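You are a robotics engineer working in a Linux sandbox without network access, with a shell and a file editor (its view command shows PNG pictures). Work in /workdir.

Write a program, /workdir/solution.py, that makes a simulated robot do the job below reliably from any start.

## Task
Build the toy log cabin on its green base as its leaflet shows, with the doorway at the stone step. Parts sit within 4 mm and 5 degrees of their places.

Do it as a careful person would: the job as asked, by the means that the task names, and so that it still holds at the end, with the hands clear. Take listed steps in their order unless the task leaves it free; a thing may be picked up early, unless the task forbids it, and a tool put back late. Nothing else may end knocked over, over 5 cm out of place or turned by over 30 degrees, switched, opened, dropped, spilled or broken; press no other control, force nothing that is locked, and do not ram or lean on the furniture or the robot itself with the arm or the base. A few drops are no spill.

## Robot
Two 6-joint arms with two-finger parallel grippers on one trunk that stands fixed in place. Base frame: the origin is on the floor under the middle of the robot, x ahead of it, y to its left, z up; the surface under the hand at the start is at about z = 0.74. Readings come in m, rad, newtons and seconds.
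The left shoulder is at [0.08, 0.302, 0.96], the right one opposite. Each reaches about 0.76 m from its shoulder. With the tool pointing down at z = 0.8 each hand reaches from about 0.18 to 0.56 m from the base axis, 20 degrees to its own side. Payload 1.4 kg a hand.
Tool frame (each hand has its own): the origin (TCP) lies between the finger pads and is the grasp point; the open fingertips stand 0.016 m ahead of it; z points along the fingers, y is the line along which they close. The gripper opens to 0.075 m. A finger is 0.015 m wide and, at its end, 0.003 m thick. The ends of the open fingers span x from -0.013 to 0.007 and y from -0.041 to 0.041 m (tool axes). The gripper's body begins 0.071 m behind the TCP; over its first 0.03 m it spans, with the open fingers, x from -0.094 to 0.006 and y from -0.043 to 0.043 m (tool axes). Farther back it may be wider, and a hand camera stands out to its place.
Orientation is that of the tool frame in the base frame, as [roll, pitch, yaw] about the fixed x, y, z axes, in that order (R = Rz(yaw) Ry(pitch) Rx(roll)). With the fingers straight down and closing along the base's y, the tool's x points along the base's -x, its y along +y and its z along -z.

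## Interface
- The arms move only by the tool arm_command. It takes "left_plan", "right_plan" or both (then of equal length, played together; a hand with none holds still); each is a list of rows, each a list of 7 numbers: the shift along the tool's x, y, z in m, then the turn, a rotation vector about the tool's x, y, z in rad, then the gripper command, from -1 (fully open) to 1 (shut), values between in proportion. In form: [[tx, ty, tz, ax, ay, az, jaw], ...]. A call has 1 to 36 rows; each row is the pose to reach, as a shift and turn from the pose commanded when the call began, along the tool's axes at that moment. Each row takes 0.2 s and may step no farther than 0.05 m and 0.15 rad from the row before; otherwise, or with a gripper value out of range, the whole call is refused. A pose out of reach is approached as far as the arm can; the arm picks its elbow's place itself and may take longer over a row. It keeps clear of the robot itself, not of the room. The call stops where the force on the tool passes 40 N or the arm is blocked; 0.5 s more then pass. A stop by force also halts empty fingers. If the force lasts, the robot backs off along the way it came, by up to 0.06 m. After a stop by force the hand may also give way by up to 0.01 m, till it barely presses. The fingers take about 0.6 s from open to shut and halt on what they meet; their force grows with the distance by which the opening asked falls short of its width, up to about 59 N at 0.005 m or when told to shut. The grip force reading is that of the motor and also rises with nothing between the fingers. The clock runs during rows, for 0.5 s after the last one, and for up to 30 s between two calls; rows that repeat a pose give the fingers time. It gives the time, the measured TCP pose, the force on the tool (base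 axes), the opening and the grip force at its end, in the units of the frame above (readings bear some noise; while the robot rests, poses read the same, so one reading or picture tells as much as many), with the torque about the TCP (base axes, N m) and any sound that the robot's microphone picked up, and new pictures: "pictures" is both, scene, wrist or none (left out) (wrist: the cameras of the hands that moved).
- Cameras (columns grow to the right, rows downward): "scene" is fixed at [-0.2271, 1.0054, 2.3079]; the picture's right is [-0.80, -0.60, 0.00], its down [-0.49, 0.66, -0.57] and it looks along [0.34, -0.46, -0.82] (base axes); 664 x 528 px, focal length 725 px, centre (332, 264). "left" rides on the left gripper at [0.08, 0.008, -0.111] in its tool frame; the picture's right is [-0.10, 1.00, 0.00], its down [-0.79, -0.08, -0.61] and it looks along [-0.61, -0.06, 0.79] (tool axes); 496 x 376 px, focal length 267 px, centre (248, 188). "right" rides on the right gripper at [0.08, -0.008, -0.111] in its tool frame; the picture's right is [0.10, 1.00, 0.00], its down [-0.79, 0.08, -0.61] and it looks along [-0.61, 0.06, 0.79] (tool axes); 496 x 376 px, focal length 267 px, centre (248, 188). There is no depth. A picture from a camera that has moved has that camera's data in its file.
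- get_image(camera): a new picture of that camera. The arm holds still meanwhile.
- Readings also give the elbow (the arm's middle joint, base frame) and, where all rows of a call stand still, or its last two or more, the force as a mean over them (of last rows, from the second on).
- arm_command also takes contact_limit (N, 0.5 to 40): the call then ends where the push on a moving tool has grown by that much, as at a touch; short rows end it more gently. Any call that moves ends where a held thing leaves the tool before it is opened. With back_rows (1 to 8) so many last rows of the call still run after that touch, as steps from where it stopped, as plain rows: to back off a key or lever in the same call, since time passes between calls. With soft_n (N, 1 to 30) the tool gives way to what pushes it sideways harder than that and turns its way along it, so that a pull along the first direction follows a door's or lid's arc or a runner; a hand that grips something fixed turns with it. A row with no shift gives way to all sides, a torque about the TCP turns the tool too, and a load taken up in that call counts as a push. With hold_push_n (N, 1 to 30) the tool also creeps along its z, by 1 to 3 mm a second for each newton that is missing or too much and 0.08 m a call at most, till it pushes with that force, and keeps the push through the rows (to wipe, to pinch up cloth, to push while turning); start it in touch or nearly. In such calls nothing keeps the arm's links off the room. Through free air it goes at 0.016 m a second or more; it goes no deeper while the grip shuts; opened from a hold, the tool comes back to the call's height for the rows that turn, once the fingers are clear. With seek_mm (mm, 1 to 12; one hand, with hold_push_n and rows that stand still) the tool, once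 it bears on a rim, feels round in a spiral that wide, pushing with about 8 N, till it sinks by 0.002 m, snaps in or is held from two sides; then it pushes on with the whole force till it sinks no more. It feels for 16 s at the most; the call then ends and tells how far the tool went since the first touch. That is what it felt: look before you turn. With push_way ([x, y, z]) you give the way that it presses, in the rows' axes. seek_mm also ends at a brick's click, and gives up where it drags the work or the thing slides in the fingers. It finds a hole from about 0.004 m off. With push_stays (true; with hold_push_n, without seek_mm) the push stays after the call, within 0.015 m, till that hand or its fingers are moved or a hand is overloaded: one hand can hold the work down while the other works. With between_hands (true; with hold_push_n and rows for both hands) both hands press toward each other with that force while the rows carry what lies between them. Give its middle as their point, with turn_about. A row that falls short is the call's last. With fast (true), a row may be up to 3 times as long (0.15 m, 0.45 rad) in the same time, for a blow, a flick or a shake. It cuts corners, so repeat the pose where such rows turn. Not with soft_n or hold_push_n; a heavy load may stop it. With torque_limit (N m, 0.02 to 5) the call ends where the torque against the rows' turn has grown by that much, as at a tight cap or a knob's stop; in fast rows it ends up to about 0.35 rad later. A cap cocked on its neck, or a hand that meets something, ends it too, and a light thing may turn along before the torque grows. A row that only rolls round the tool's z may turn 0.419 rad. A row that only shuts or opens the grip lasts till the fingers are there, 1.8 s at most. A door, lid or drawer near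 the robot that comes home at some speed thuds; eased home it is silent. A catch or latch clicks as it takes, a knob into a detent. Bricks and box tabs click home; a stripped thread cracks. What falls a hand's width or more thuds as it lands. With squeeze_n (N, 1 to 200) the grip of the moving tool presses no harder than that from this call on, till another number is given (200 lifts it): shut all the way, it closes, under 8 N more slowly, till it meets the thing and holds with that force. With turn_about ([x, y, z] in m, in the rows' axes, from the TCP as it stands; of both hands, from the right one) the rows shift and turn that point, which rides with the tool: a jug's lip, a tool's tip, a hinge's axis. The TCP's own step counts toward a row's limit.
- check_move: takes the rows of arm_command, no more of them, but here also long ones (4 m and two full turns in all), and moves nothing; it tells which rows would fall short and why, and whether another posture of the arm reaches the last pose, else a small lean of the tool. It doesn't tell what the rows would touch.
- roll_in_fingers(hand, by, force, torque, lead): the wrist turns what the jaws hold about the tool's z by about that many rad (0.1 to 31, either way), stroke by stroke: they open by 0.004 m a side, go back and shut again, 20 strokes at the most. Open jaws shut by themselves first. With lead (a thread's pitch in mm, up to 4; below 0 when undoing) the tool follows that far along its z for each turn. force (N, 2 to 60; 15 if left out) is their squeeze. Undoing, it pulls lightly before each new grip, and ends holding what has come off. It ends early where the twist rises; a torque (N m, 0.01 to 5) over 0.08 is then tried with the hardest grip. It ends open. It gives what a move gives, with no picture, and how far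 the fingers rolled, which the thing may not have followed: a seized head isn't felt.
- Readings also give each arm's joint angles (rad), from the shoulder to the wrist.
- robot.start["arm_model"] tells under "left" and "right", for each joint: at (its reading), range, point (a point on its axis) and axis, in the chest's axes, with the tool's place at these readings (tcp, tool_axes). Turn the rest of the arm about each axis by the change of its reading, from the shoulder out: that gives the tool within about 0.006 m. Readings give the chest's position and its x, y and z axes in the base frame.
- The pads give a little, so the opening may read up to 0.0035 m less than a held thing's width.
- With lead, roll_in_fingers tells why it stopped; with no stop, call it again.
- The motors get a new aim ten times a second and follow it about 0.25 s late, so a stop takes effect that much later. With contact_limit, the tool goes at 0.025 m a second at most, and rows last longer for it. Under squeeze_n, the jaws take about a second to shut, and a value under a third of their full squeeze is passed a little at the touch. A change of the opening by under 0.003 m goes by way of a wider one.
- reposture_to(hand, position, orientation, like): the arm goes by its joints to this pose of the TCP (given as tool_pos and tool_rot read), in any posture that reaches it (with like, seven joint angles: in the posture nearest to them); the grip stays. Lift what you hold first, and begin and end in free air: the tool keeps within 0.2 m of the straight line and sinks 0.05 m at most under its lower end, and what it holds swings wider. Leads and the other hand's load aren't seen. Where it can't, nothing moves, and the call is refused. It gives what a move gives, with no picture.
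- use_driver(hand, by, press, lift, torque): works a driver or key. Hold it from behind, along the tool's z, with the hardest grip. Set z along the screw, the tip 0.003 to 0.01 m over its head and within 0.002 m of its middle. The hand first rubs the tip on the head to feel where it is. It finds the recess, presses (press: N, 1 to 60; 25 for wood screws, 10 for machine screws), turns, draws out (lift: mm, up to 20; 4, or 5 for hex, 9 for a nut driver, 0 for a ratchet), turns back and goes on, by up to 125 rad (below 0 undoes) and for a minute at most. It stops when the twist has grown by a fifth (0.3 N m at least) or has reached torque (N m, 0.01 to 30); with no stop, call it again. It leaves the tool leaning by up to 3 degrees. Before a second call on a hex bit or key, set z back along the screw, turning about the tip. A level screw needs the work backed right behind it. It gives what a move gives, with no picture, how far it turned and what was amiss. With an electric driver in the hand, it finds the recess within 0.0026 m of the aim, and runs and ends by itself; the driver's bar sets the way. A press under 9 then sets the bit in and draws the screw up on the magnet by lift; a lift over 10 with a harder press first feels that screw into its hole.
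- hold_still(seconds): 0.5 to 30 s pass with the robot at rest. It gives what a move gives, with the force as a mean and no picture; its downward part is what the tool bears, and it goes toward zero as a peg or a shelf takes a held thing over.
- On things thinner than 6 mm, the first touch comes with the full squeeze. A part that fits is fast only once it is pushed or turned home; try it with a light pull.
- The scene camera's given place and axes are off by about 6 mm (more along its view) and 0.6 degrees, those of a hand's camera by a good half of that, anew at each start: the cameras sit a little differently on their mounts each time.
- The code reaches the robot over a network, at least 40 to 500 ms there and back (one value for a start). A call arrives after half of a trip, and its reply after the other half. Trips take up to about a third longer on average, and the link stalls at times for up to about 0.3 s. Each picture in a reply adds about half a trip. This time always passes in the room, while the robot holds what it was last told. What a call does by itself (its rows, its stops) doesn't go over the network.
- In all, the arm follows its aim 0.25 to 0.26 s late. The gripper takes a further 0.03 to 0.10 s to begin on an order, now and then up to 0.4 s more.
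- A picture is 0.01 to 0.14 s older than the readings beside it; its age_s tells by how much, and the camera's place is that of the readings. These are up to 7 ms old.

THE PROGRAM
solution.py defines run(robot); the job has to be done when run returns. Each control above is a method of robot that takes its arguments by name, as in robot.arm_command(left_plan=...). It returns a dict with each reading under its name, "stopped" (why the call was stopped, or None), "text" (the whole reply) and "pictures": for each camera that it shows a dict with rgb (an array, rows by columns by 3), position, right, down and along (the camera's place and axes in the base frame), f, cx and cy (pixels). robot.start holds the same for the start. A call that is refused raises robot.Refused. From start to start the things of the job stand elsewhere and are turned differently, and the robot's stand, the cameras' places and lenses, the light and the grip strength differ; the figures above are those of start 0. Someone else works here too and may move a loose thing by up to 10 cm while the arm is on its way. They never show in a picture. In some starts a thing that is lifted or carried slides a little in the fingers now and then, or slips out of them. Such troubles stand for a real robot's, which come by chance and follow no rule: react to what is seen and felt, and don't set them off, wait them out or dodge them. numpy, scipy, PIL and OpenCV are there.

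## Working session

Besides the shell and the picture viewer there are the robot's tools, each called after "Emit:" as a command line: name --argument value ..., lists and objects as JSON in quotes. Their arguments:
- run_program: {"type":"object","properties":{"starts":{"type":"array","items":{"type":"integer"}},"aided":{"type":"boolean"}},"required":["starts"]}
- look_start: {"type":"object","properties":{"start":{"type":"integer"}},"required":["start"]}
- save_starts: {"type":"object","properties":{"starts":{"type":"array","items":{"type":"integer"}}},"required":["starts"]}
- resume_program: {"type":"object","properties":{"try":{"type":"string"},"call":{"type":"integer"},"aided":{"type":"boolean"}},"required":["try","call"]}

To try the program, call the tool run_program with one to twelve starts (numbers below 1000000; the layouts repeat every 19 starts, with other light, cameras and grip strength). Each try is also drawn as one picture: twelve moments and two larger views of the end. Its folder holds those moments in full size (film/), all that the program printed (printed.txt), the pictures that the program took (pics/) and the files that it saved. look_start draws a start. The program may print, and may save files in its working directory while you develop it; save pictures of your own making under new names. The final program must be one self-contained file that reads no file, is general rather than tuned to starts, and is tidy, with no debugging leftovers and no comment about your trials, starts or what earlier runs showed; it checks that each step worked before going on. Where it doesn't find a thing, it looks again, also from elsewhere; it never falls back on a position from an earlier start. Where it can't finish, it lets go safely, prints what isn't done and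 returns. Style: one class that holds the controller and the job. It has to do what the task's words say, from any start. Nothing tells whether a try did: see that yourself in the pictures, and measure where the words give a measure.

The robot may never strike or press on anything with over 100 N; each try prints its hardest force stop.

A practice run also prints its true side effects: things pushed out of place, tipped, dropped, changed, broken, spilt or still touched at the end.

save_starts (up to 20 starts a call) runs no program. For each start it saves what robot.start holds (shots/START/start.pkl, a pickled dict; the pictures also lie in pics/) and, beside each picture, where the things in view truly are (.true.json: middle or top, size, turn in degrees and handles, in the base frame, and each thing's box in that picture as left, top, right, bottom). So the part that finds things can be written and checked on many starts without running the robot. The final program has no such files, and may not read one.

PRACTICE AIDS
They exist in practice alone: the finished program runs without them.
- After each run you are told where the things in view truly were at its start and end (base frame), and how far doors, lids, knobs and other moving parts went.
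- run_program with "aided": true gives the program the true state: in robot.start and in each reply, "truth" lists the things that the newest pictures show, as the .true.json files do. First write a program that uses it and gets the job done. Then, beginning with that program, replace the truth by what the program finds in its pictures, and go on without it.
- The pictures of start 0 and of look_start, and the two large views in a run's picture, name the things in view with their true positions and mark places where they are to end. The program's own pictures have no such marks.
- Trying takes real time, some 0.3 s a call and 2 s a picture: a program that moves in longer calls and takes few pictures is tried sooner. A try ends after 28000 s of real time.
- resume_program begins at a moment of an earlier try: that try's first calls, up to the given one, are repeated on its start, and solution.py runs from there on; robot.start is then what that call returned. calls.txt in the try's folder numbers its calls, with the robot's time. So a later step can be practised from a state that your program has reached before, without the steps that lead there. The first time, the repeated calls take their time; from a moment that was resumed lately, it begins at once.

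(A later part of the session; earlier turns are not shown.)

View /workdir/v/a.png

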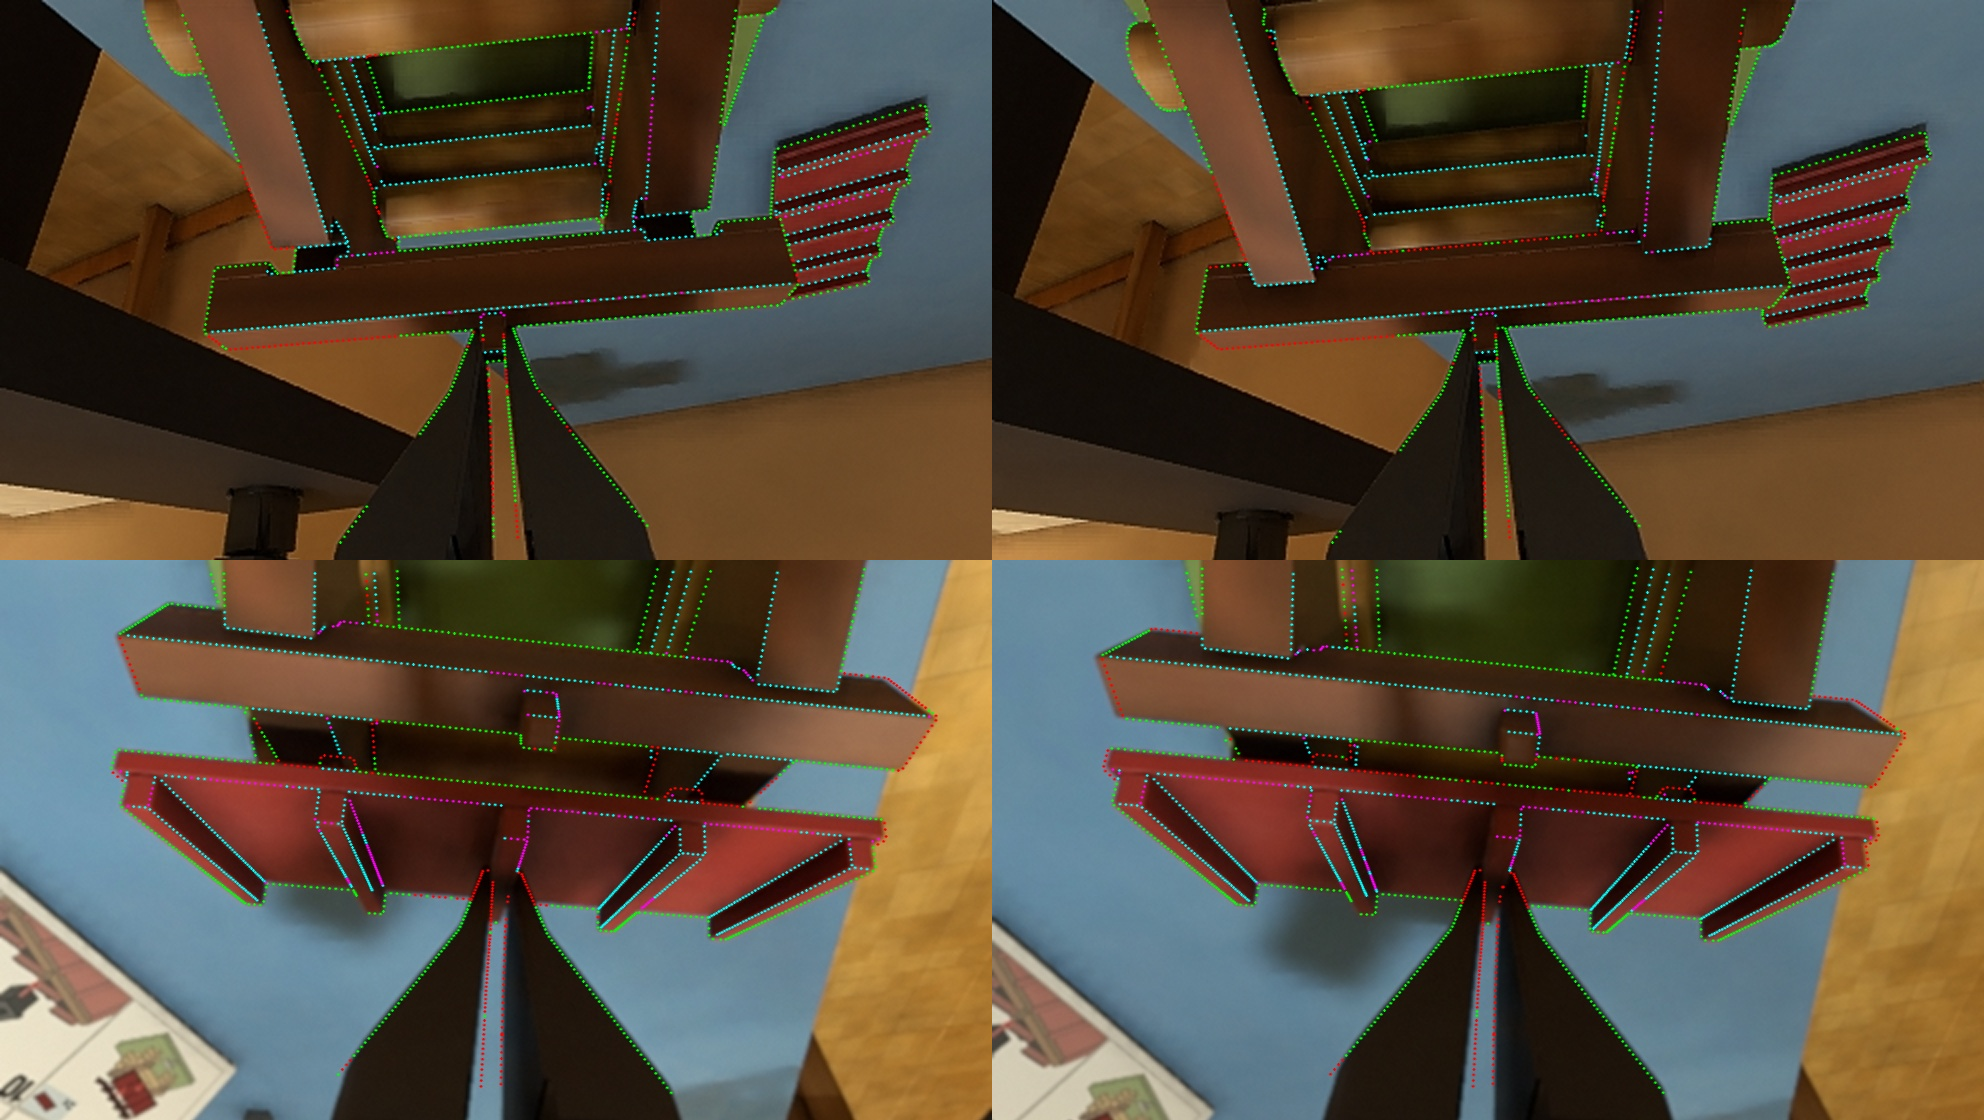

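```bash
cd /workdir && ls src && wc -l src/*.py && cat src/a_geometry.py
```

```text
a_geometry.py
b_vision.py
c_arms.py
d_job.py
dev.py
e_class.py
extra.py
f_look.py
g_move.py
h_survey.py
i_plan.py
j_work.py
z_run.py
   234 src/a_geometry.py
   290 src/b_vision.py
   141 src/c_arms.py
   149 src/d_job.py
    91 src/dev.py
   152 src/e_class.py
     0 src/extra.py
   186 src/f_look.py
   228 src/g_move.py
    76 src/h_survey.py
   135 src/i_plan.py
   190 src/j_work.py
    69 src/z_run.py
  1941 total
"""Builds the toy log cabin.

The hand cameras are matched against models of the parts, edge by edge. One Kalman filter
holds the places of the parts together with the errors of the arms and the camera mounts.
Each part is gripped so that both its pick and its place are in reach, steered over its seat
by sight, lowered, and checked after the fingers have let go.
"""
from collections import Counter, defaultdict
from contextlib import suppress
from functools import lru_cache
from itertools import accumulate, product

import cv2
import numpy as np
from numpy.linalg import inv, norm

MM = 1e-3
DEG = np.pi / 180
TABLE_Z = 0.74
UP = np.array([0.0, 0.0, 1.0])
CROSS = np.cross(np.eye(3), np.eye(3)[:, None]).reshape(3, 9)


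class Record:
    """Named values."""

    def __init__(self, **values):
        vars(self).update(values)


# Rigid motions. A pose is a 4 x 4 matrix, a twist is a shift followed by a rotation vector.

def skew(v):
    return (v @ CROSS).reshape(*v.shape, 3)


def unit(v):
    return v / np.maximum(norm(v, axis=-1, keepdims=True), 1e-12)


def pose(shift=(0, 0, 0), turn=(0, 0, 0)):
    shift, turn = np.broadcast_arrays(np.asarray(shift, float), np.asarray(turn, float))
    angle, k = norm(turn, axis=-1)[..., None, None] / np.pi, skew(turn)
    result = np.tile(np.eye(4), (*shift.shape[:-1], 1, 1))
    result[..., :3, :3] += np.sinc(angle) * k + np.sinc(angle / 2) ** 2 / 2 * (k @ k)
    result[..., :3, 3] = shift
    return result


def turned(axis, degrees):
    return pose(turn=np.multiply.outer(np.asarray(degrees) * DEG, np.eye(3)['xyz'.index(axis)]))


def moved(start, twist):
    twist = np.asarray(twist, float)
    return start @ pose(twist[..., :3], twist[..., 3:])


def twist_to(start, end):
    """The twist, in the axes of start, that leads from start to end."""
    d = inv(start) @ end
    sine = (d[..., [2, 0, 1], [1, 2, 0]] - d[..., [1, 2, 0], [2, 0, 1]]) / 2
    cosine = (d[..., 0, 0] + d[..., 1, 1] + d[..., 2, 2] - 1) / 2
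    angle = np.arctan2(norm(sine, axis=-1), cosine)
    return np.concatenate([d[..., :3, 3], unit(sine + 1e-15) * angle[..., None]], -1)


def adjoint(frame):
    turn = frame[:3, :3]
    return np.block([[turn, skew(frame[:3, 3]) @ turn], [np.zeros((3, 3)), turn]])


def carry(frame, points):
    """Points (n x 3) given in a frame, or in each of many, in the axes of its parent."""
    return points @ np.swapaxes(frame[..., :3, :3], -1, -2) + frame[..., None, :3, 3]


def spread(x, y, z, roll, pitch, yaw):
    """A size for each way of moving, given in mm and degrees."""
    return np.array([x * MM, y * MM, z * MM, roll * DEG, pitch * DEG, yaw * DEG])


# Shapes: unions of convex pieces, drawn up in mm.

TABLE, GREEN, WOOD, BROWN, RED, GREY, STONE, FINGER, HIDDEN = range(9)


def piece(low, high, colour):
    """The convex solid between two polygons with matching corners."""
    low, high = np.array(low) * MM, np.array(high) * MM
    middle, count = (low + high).mean(0) / 2, len(low)
    sides = unit(np.cross(np.roll(low, -1, 0) - low, high - low))
    sides *= np.sign(((low - middle) * sides).sum(1))[:, None]
    cap = unit(np.cross(low[1] - low[0], low[2] - low[0]))
    cap = np.tile(cap * np.sign((high[0] - low[0]) @ cap), (count, 1))
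    normals = np.vstack([sides, -cap[0], cap[0]])
    edges = np.stack([np.vstack([low, low, high]),
                      np.vstack([high, np.roll(low, -1, 0), np.roll(high, -1, 0)]),
                      np.vstack([sides, sides, sides]),
                      np.vstack([np.roll(sides, 1, 0), -cap, cap])], 1)
    return Record(corners=np.vstack([low, high]), normals=normals, edges=edges, colour=colour,
                  offsets=(normals * np.vstack([low, low[0], high[0]])).sum(1))


def prism(outline, axis, span, colour, at=(0, 0, 0)):
    outline = np.array(outline, float)
    return piece(*[np.insert(outline, axis, end, 1) + at for end in span], colour)


def block(x, y, z, colour):
    return prism([(x[0], y[0]), (x[1], y[0]), (x[1], y[1]), (x[0], y[1])], 2, z, colour)


def both(size):
    return (-size, size)


def box_round(pieces):
    corners = np.vstack([p.corners for p in pieces]) / MM
    return block(*zip(corners.min(0), corners.max(0)), HIDDEN)


def shape(pieces, hulls=None, turns=2):
    """The hulls stand for the shape in tests for room, and the first of them is its bulk."""
    hulls = hulls or [box_round(pieces)]
    corners = np.unique(np.vstack([p.corners for p in pieces]).round(6), axis=0)
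    bulk = corners[depth_in(hulls[0], corners) > -0.1 * MM]
    low, high = corners.min(0), corners.max(0)
    return Record(pieces=pieces, hulls=hulls, corners=corners, bulk=bulk, low=low, high=high,
                  edges=np.vstack([p.edges for p in pieces]), colour=pieces[0].colour,
                  symmetries=turned('z', np.arange(turns) * 360 / turns))


def depth_in(part, points):
    """How deep each point lies inside a convex piece; below zero outside."""
    return (part.offsets - points @ part.normals.T).min(-1)


def log_pieces(half, notches, axis=0, at=(0, 0, 0), bottom=-99):
    """A round log with flats, and with notches from above and below."""
    cuts = [-half, *[notch + side for notch in notches for side in both(11.25)], half]
    pieces = []
    for i, span in enumerate(zip(cuts, cuts[1:])):
        top, corners = (4.75, 5) if i % 2 else (9.5, 9)
        angles = np.linspace(*np.arcsin(np.array([max(-top, bottom), top]) / 10.45), corners)
        side = 10.45 * np.c_[np.cos(angles), np.sin(angles)]
        pieces.append(prism(np.vstack([side, side[::-1] * [-1, 1]]), axis, span, WOOD, at))
    return pieces


def base_shape():
    plate = block(both(110), (-105, 85), (0, 20), GREEN)
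    step = block(both(21.5), (-73.6, -54.4), (20, 26), STONE)
    path = block(both(12), (-104, -73.6), (20, 21), HIDDEN)
    sills = [log_pieces(67, both(40), 1, (x, 0, 22.2), -2.2) for x in both(55)]
    return shape([plate, step, path, *sills[0], *sills[1]], [plate, step, *map(box_round, sills)])


def gable_shape():
    slope = [(6.8, 4), (66.2, 4), (66.2, 15), (6.8, 49.4)]
    lip = [(66.2, 4), (76, 4), (76, 18.5), (70, 21.7), (66.2, 15)]
    foot = [(51.3, 0), (76, 0), (76, 4), (51.3, 4)]
    pieces = [block(both(6.8), both(8.9), (4, 39.1), BROWN), block(both(28.7), both(8.9), (0, 4), BROWN)]
    pieces += [prism(np.array(outline) * [side, 1], 1, both(8.9), BROWN)
               for side in both(1) for outline in (slope, lip, foot)]
    half = np.array([(76, 0), (76, 19), (70, 22), (7, 50)])
    return shape(pieces, [prism(np.vstack([half, half[::-1] * [-1, 1]]), 1, both(8.9), HIDDEN)])


def ridge_shape():
    beam = [block(both(82), both(6), (3.8, 21.4), BROWN)]
    beam += [block(x, both(6), (0, 3.8), BROWN) for x in ((-82, -65.5), both(44.5), (65.5, 82))]
    peg = block(both(3.25), both(3.25), (21.4, 33.1), BROWN)
    return shape([*beam, peg], [box_round(beam), peg])


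def roof_shape():
    ribs = [block((x - 2.7, x + 2.7), both(33.25), (4.8, 12.1), RED) for x in range(-76, 77, 38)]
    cleats = [block((x - 3.5, x + 3.5), both(27.6), (-6.4, 0), RED) for x in both(39.7)]
    return shape([block(both(82), both(33.25), (0, 4.8), RED), *ribs, *cleats])


def chimney_shape():
    pieces, cap = [block(both(10.9), both(10.9), (0, 25.7), GREY)], (25.7, 30.1)
    for rim in ((4.15, 13), (-13, -4.15)):
        pieces += [block(rim, both(13), cap, GREY), block(both(4.15), rim, cap, GREY)]
    return shape(pieces, turns=4)


def stand_shape(outline, half):
    solid = [prism(outline, 1, both(half), HIDDEN)]
    return shape(solid, solid)


SHAPES = {'long log': shape(log_pieces(82, both(55))), 'medium log': shape(log_pieces(67, both(40))),
          'short log': shape(log_pieces(27, [0])), 'gable': gable_shape(), 'ridge beam': ridge_shape(),
          'roof panel': roof_shape(), 'chimney': chimney_shape(), 'base': base_shape(),
          'leaflet': stand_shape([(0, 0), (300, 0), (150, 285)], 215),
          'unseen': stand_shape([(0, 0), (600, 0), (160, 300)], 400),
          'robot': shape([block((-200, 170), both(440), (795, 855), HIDDEN)])}

# Sections of a finger: z, front x, back x, and inner and outer y beyond half the opening.
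FINGER_SECTIONS = np.array([[16, 5.2, -5.1, 0, 2.6], [11.9, 5.5, -10.4, 0, 3.2],
                            [-10.6, 5.2, -29.2, 0.6, 7.5], [-30, 5.6, -43.3, 1.4, 15.2],
                            [-54, 4.9, -57, 2, 26]])


def finger_rings(width, side):
    return np.array([[(x, side * (y + width / MM / 2), z)
                      for x, y in ((front, inner), (back, inner), (back, outer), (front, outer))]
                     for z, front, back, inner, outer in FINGER_SECTIONS])


@lru_cache(64)
def hand_shape(width):
    rings = [finger_rings(width, side) for side in both(1)]
    return shape([piece(a, b, FINGER) for ring in rings for a, b in zip(ring, ring[1:])]
                 + [block((-94, 7), both(75), (-100, -54), HIDDEN)])


@lru_cache(64)
def hand_balls(width):
    """Centres and radii of balls that stand for the hand in tests for room, the fingers first."""
    balls = []
    for side in both(1):
        rings = finger_rings(width, side) + [0, 0, 3]
        for ring in np.vstack([rings, (rings[1:-1] + rings[2:]) / 2]):
            count = int((ring[0, 0] - ring[1, 0]) / 8) + 2
            balls += [(*p, 0) for a, b in (ring[:2], ring[2:]) for p in np.linspace(a, b, count)]
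    reach = max(43, width / MM / 2 + 20)
    balls += [(x, y, z, 11) for x in np.linspace(-86, -2, 6) for y in np.linspace(-reach, reach, 6)
              for z in (-72, -88)]
    balls += [(84, 0, -115, 19), (50, 0, -115, 10), (20, 0, -115, 10), (-44, 0, -130, 38)]
    return np.array(balls) * MM
```

```bash
cd /workdir && cat src/b_vision.py
```

```text
# Vision. A tone is (log red/green, log green/blue, log brightness), with the lit table's
# brightness as zero.

TONES = np.array([(-0.17, -0.05, -0.3), (-0.08, 0.72, -0.3), (0.4, 0.72, -0.2), (0.5, 0.5, -0.8),
                  (1.0, 0.25, -0.7), (0.13, 0.18, -0.8), (0.12, 0.18, 0.1), (0.16, 0.24, -1.1)])
SHADING = np.array([0.06, 0.14, -0.4])
TONE_METRIC = inv(np.outer(SHADING, SHADING) + np.diag([0.06, 0.12, 0.25]) ** 2)


def tone(rgb):
    logs = np.log(rgb + 5)
    return np.stack([logs[..., 0] - logs[..., 1], logs[..., 1] - logs[..., 2],
                     np.log(rgb.mean(-1) + 12)], -1)


def colour_cast(picture):
    """What has to be taken off a camera's tones, judged from the table."""
    tones = tone(cv2.blur(picture['rgb'].astype(np.float32), (5, 5))).reshape(-1, 3)
    table = tones[(tones[:, 0] < -0.08) & (tones[:, 1] < 0.1)]
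    if len(table) < 5000:
        return np.array([0, 0, 4.9])
    lit = table[table[:, 2] >= np.median(table[:, 2])]
    return np.median(lit, 0) - (-0.19, -0.1, 0)


def make_view(picture, cast):
    rgb = picture['rgb'].astype(np.float32)
    a, b, light = np.moveaxis(tone(cv2.GaussianBlur(rgb, (0, 0), 0.7)) - cast, -1, 0)
    labels = np.full(a.shape, GREY, np.uint8)
    labels[a < -0.03 - 0.07 * light] = TABLE
    warm = a > 0.22 - 0.12 * light
    labels[warm] = np.where(b - a + 0.25 * light > 0.08, WOOD, BROWN)[warm]
    labels[(b - 2 * a > 0.5) & (b > 0.3)] = GREEN
    labels[(a > 0.5) & (b < 1.1 * a - 0.4)] = RED
    return Record(rgb=rgb, labels=labels, light=light, focal=picture['f'],
                  centre=np.array([picture['cx'], picture['cy']]), size=np.array(a.shape[::-1]))


def project(view, points):
    return points[..., :2] / np.maximum(points[..., 2:], 0.005) * view.focal + view.centre


def rays(view, pixels):
    return np.c_[(pixels - view.centre) / view.focal, np.ones(len(pixels))]


def ground(view, camera, pixels, height):
    """Where the rays through these pixels meet a level plane."""
    ways = rays(view, pixels) @ camera[:3, :3].T
    return camera[:3, 3] + ways * ((height - camera[2, 3]) / np.minimum(ways[:, 2:], -0.02))


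def sample(image, pixels):
    pixels = (pixels - 0.5).astype(np.float32)
    return cv2.remap(image, pixels[..., 0], pixels[..., 1], cv2.INTER_LINEAR,
                     borderMode=cv2.BORDER_REPLICATE)


def grown(mask, pixels):
    """A mask made wider, or narrower if pixels is negative."""
    disc = cv2.getStructuringElement(cv2.MORPH_ELLIPSE, (2 * abs(pixels) + 1,) * 2)
    return (cv2.dilate if pixels > 0 else cv2.erode)(mask.astype(np.uint8), disc) > 0


def silhouette(view, solid, place):
    """The pixels that a shape covers. Here and below, places are in the camera's frame."""
    mask = np.zeros(view.labels.shape, np.uint8)
    for part in solid.pieces:
        corners = carry(place, part.corners)
        if corners[:, 2].max() > 0.02:
            hull = cv2.convexHull(((project(view, corners) - 0.5) * 8).astype(np.int32))
            cv2.fillConvexPoly(mask, hull, 1, shift=3)
    return mask > 0


def behind_robot(view, camera):
    """The pixels in which the robot's own shoulder plate shows."""
    ways = rays(view, np.argwhere(view.labels >= 0)[:, ::-1] + 0.5) @ camera[:3, :3].T
    sides = np.array([SHAPES['robot'].low, SHAPES['robot'].high]) - camera[:3, 3]
    one, other = sides[..., None] / (ways.T + 1e-12)
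    entry = np.minimum(one, other).max(0)
    return ((entry > 0) & (entry < np.maximum(one, other).min(0))).reshape(view.labels.shape)


def cast_rays(view, solids, places, pixels):
    """Depth, shape, colour and normal of what lies nearest behind each pixel."""
    ways, count = rays(view, pixels), len(pixels)
    depth, owner = np.full(count, 9.0), np.full(count, -1)
    colour, normal = np.full(count, TABLE), np.zeros((count, 3))

    def within(among, corners):
        box = project(view, corners)
        return among[((pixels[among] >= box.min(0)) & (pixels[among] <= box.max(0))).all(1)]

    for i, (solid, place) in enumerate(zip(solids, places)):
        near = within(np.arange(count), carry(place, solid.corners))
        eye = inv(place)[:3, 3]
        for part in solid.pieces if len(near) else ():
            k = within(near, carry(place, part.corners))
            if not len(k):
                continue
            normals = part.normals @ place[:3, :3].T
            slope = ways[k] @ normals.T + 1e-12
            crossing = (part.offsets - part.normals @ eye) / slope
            entries = np.where(slope < 0, crossing, -9)
            entry = entries.max(1)
            hit = (entry > 0.01) & (entry < depth[k]) & (entry < np.where(slope > 0, crossing, 9).min(1))
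            k = k[hit]
            depth[k], owner[k], colour[k] = entry[hit], i, part.colour
            normal[k] = normals[entries[hit].argmax(1)]
    return depth, owner, colour, normal


def edge_points(view, solid, place, spacing):
    """Points along the contours and creases that face the camera, and their normals in the picture."""
    start, end, one, other = np.moveaxis(solid.edges, 1, 0)
    to_eye = inv(place)[:3, 3] - start
    first, second = (to_eye * one).sum(1) > 0, (to_eye * other).sum(1) > 0
    depth = carry(place, (start + end) / 2)[:, 2]
    shown = np.flatnonzero((first != second) | (first & ((one * other).sum(1) < 0.7)))
    length = norm(end - start, axis=1)[shown] * view.focal / np.maximum(depth[shown], 0.06)
    counts = (length / spacing + shown * 0.618 % 1).astype(int)
    edge = np.repeat(shown, counts)
    along = (np.arange(len(edge)) - np.repeat(counts.cumsum() - counts, counts) + 0.5) / np.repeat(counts, counts)
    points = start[edge] + along[:, None] * (end - start)[edge]
    seen = carry(place, points)
    pixels = project(view, seen)
    way = project(view, carry(place, points + MM * unit(end - start)[edge])) - pixels
    keep = ((seen[:, 2] > 0.03) & (pixels > 4).all(1) & (pixels < view.size - 4).all(1)
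            & (norm(way, axis=1) * seen[:, 2] > 0.35 * MM * view.focal))
    return points[keep], seen[keep], unit(way[keep])[:, ::-1] * [-1, 1]


def visible_edges(view, solids, places):
    """The edge points that nothing hides, with the colours expected on their two sides."""
    found = [edge_points(view, solid, place, 3) for solid, place in zip(solids, places)]
    body = np.repeat(np.arange(len(found)), [len(f[0]) for f in found])
    points, seen, normals = (np.concatenate(x) for x in zip(*found))
    pixels = project(view, seen)
    probes = np.vstack([pixels + step * normals for step in (-0.15, 0.15, -2.2, 2.2)])
    depth, owner, colour, normal = (x.reshape(4, len(body), *x.shape[1:])
                                    for x in cast_rays(view, solids, places, probes))

    def same(i, j):
        return (colour[i] == colour[j]) & ((normal[i] * normal[j]).sum(1) > 0.7)

    ahead = seen[:, 2] - depth[:2]
    shown = (ahead * abs((normal[:2] * unit(seen)).sum(-1)) < 0.4 * MM).all(0) & (owner[:2] == body).any(0)
    step = ~same(0, 1) | (owner[0] != owner[1]) | (abs(depth[0] - depth[1]) > 3 * MM)
    alone = np.where(colour[0] != colour[1], (colour[:2] == colour[2:]).all(0), same(0, 2) & same(1, 3))
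    on_finger = (colour == FINGER).any(0)
    finger_rim = (body == 0) & (colour[0] != colour[1])
    keep = shown & step & alone & (colour != HIDDEN).all(0) & (~on_finger | finger_rim)
    keep &= ~view.blocked[tuple(pixels.astype(int).T[::-1])]
    for side, step in enumerate(both(7)):
        x, y = np.clip(pixels + step * normals, 0, view.size - 1).astype(int).T
        backdrop = finger_rim & (colour[side] == TABLE) & (view.labels[y, x] != GREY)
        colour[side, backdrop] = view.labels[y, x][backdrop]
    contrast = TONES[colour[1, keep]] - TONES[colour[0, keep]]
    gap = (contrast @ TONE_METRIC * contrast).sum(1)
    return Record(body=body[keep], points=points[keep], normals=normals[keep], coloured=gap > 9,
                  outward=(1.0 * (owner[0] == body) - (owner[1] == body))[keep],
                  filter=contrast @ TONE_METRIC / np.maximum(gap, 1)[:, None])


def find_edges(view, edges, pixels, reach):
    """How far along its normal each edge lies from the given pixel, and how clear it is (0 to 1)."""
    steps = np.arange(-reach - 3, reach + 3.1, 0.5)
    lines = pixels[:, None] + steps[:, None] * edges.normals[:, None]
    along = edges.normals[:, None, ::-1] * [1, -1]
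    profile = sum(sample(view.rgb, lines + side * along) for side in (-1, 0, 1)) / 3
    tones = tone(profile)
    change = tones[:, 4:] - tones[:, :-4]
    rise = np.where(edges.coloured[:, None], (change * edges.filter[:, None]).sum(-1),
                    1.5 * abs(change[..., 2]))
    rise, left, right, offsets = rise[:, 4:-4], rise[:, 3:-5], rise[:, 5:-3], steps[6:-6]
    rise = np.where((rise >= right) & (rise > left), rise, 0)
    best = (np.minimum(rise, 0.6) * np.exp(-(offsets / reach) ** 2)).argmax(1)
    row = np.arange(len(best))

    # The edge lies where the colour is an even mix of the colours on its two sides.
    window = profile[row[:, None], best[:, None] + 6 + np.arange(-4, 5)]
    mix = (window[:, :1] + window[:, -1:]) / 2
    level = np.where(edges.coloured[:, None], ((tone(window) - tone(mix)) * edges.filter[:, None]).sum(-1),
                     ((window - mix) * (window[:, -1:] - mix)).sum(-1))
    crosses = (level[:, :-1] <= 0) & (level[:, 1:] > 0)
    k = np.where(crosses, abs(np.arange(8) - 3.5), 9).argmin(1)
    share = level[row, k] / np.minimum(level[row, k] - level[row, k + 1], -1e-9)
    clear = np.clip((rise[row, best] - 0.12) / 0.25, 0, 1) * crosses.any(1)
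    return np.where(clear > 0, offsets[best] + (k - 4 + share) / 2, 0), clear


def edge_motion(view, edges, places):
    """The pixel of each edge point, and how a twist of its body moves it along its normal."""
    frames = places[edges.body]
    seen = carry(frames, edges.points[:, None])[:, 0]
    slope = np.c_[edges.normals, -(edges.normals * seen[:, :2]).sum(1) / seen[:, 2]] * view.focal / seen[:, 2:]
    slope = (slope[:, None] @ frames[:, :3, :3])[:, 0]
    return project(view, seen), np.c_[slope, np.cross(edges.points, slope)]


def overlap(view, worth, corners, places):
    """The sum of worth under the convex outline of these corners, for each of several places."""
    sums = []
    for outline in np.clip(project(view, carry(places, corners)) - 0.5, -2000, 2000):
        low = np.clip(outline.min(0).astype(int), 0, view.size - 1)
        high = np.clip(outline.max(0).astype(int) + 2, low + 1, view.size)
        mask = np.zeros((high - low)[::-1], np.uint8)
        cv2.fillConvexPoly(mask, cv2.convexHull(((outline - low) * 8).astype(np.int32)), 1, shift=3)
        sums.append(np.vdot(worth[low[1]:high[1], low[0]:high[0]], mask))
    return np.array(sums)


def climb(view, worth, corners, place, steps):
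    """Moves a shape by ever smaller twists for as long as its overlap grows."""
    steps = np.vstack([np.zeros(6), steps, -steps])
    for scale in (1, 0.5, 0.25, 0.12):
        for _ in range(15):
            places = moved(place, steps * scale)
            scores = overlap(view, worth, corners, places)
            place = places[scores.argmax()]
            if scores.argmax() == 0:
                break
    return scores.max(), place


def colour_worth(view, colour, unknown):
    """How much each pixel speaks for a thing of this colour lying there."""
    table = np.full(HIDDEN, -1, np.float32)
    if colour in (WOOD, BROWN):
        table[[WOOD, BROWN]] = 0.5
    elif colour == GREEN:
        table[[WOOD, BROWN, RED, GREY]] = 0
    table[colour] = 1
    return table[view.labels] * ~unknown


def recognise(view, camera, blob, unknown, kinds):
    """The kind of loose part that covers a blob best: its share of the blob, its name and its pose."""
    outside = np.where(view.labels == GREY, -0.1, 1) * ~grown(blob, 1)
    worth = (np.where(blob, 1, -outside) * ~unknown).astype(np.float32)
    pixels = np.argwhere(blob)[:, ::-1] + 0.5
    guesses = []
    for kind in kinds:
        solid = SHAPES[kind]
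        middle = solid.bulk.mean(0)[2]
        centre = ground(view, camera, pixels, TABLE_Z - solid.low[2] + middle).mean(0) - middle * UP
        places = inv(camera) @ pose(centre) @ turned('z', np.arange(0, 180, 10))
        place = places[overlap(view, worth, solid.bulk, places).argmax()]
        score, place = climb(view, worth, solid.bulk, place, np.diag(spread(6, 6, 0, 0, 0, 5))[[0, 1, 5]])
        hue = (view.labels[blob] == solid.colour).mean()
        guesses.append((score / len(pixels) - 0.1 * (1 - hue), kind, camera @ place))
    return max(guesses, key=lambda guess: guess[0])


def recognise_base(view, camera, unknown):
    """The base's place in the camera's frame; its sills and its step tell which way round it lies."""
    solid, worth = SHAPES['base'], colour_worth(view, GREEN, unknown)
    green = grown(grown((view.labels == GREEN) & ~unknown, -3), 3)
    centre = np.median(ground(view, camera, np.argwhere(green)[:, ::-1], TABLE_Z + 0.02), 0) - 0.02 * UP
    grid = np.argwhere(~unknown[::3, ::3]) * 3
    labels, guesses = view.labels[tuple(grid.T)], []
    for place in inv(camera) @ pose(centre) @ turned('z', np.arange(0, 360, 30)):
        place = climb(view, worth, solid.bulk, place, np.diag(spread(20, 20, 0, 0, 0, 8))[[0, 1, 5]])[1]
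        place = climb(view, worth, solid.bulk, place, np.diag(spread(6, 6, 6, 2, 2, 2)))[1]
        colours = cast_rays(view, [solid], [place], grid[:, ::-1] + 0.5)[2]
        guesses.append((((colours == GREEN) != (labels == GREEN)).sum() / max((colours == GREEN).sum(), 1), place))
    return min(guesses, key=lambda guess: guess[0])


def support(edges, slopes, found, body):
    """The share of a body's edges that were found, for the way of moving where it is least."""
    mine = edges.body == body
    rows = slopes[mine] * spread(1, 1, 1, 1, 1, 1) * np.where(edges.coloured[mine], 1, 0.4)[:, None]
    every, some = (rows.T @ (rows * share) + 10 * np.eye(6) for share in (1, found[mine, None]))
    return np.linalg.eigvals(inv(every) @ some).real.min() * min(mine.sum() / 20, 1)


def normal_equations(edges, slopes, miss, weight, count):
    """Least squares for the twists of all bodies. Blur may make each outline a little fat or thin."""
    information, pull = np.zeros((count, 6, count, 6)), np.zeros((count, 6))
    terms = np.c_[slopes, miss, edges.outward]
    for body in range(count):
        mine = edges.body == body
        sums = terms[mine].T @ (terms * weight[:, None])[mine]
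        sums -= np.outer(sums[7], sums[7]) / (sums[7, 7] + 0.25 ** -2)
        information[body, :, body], pull[body] = sums[:6, :6], sums[:6, 6]
    return information.reshape(6 * count, -1), pull.ravel()
```

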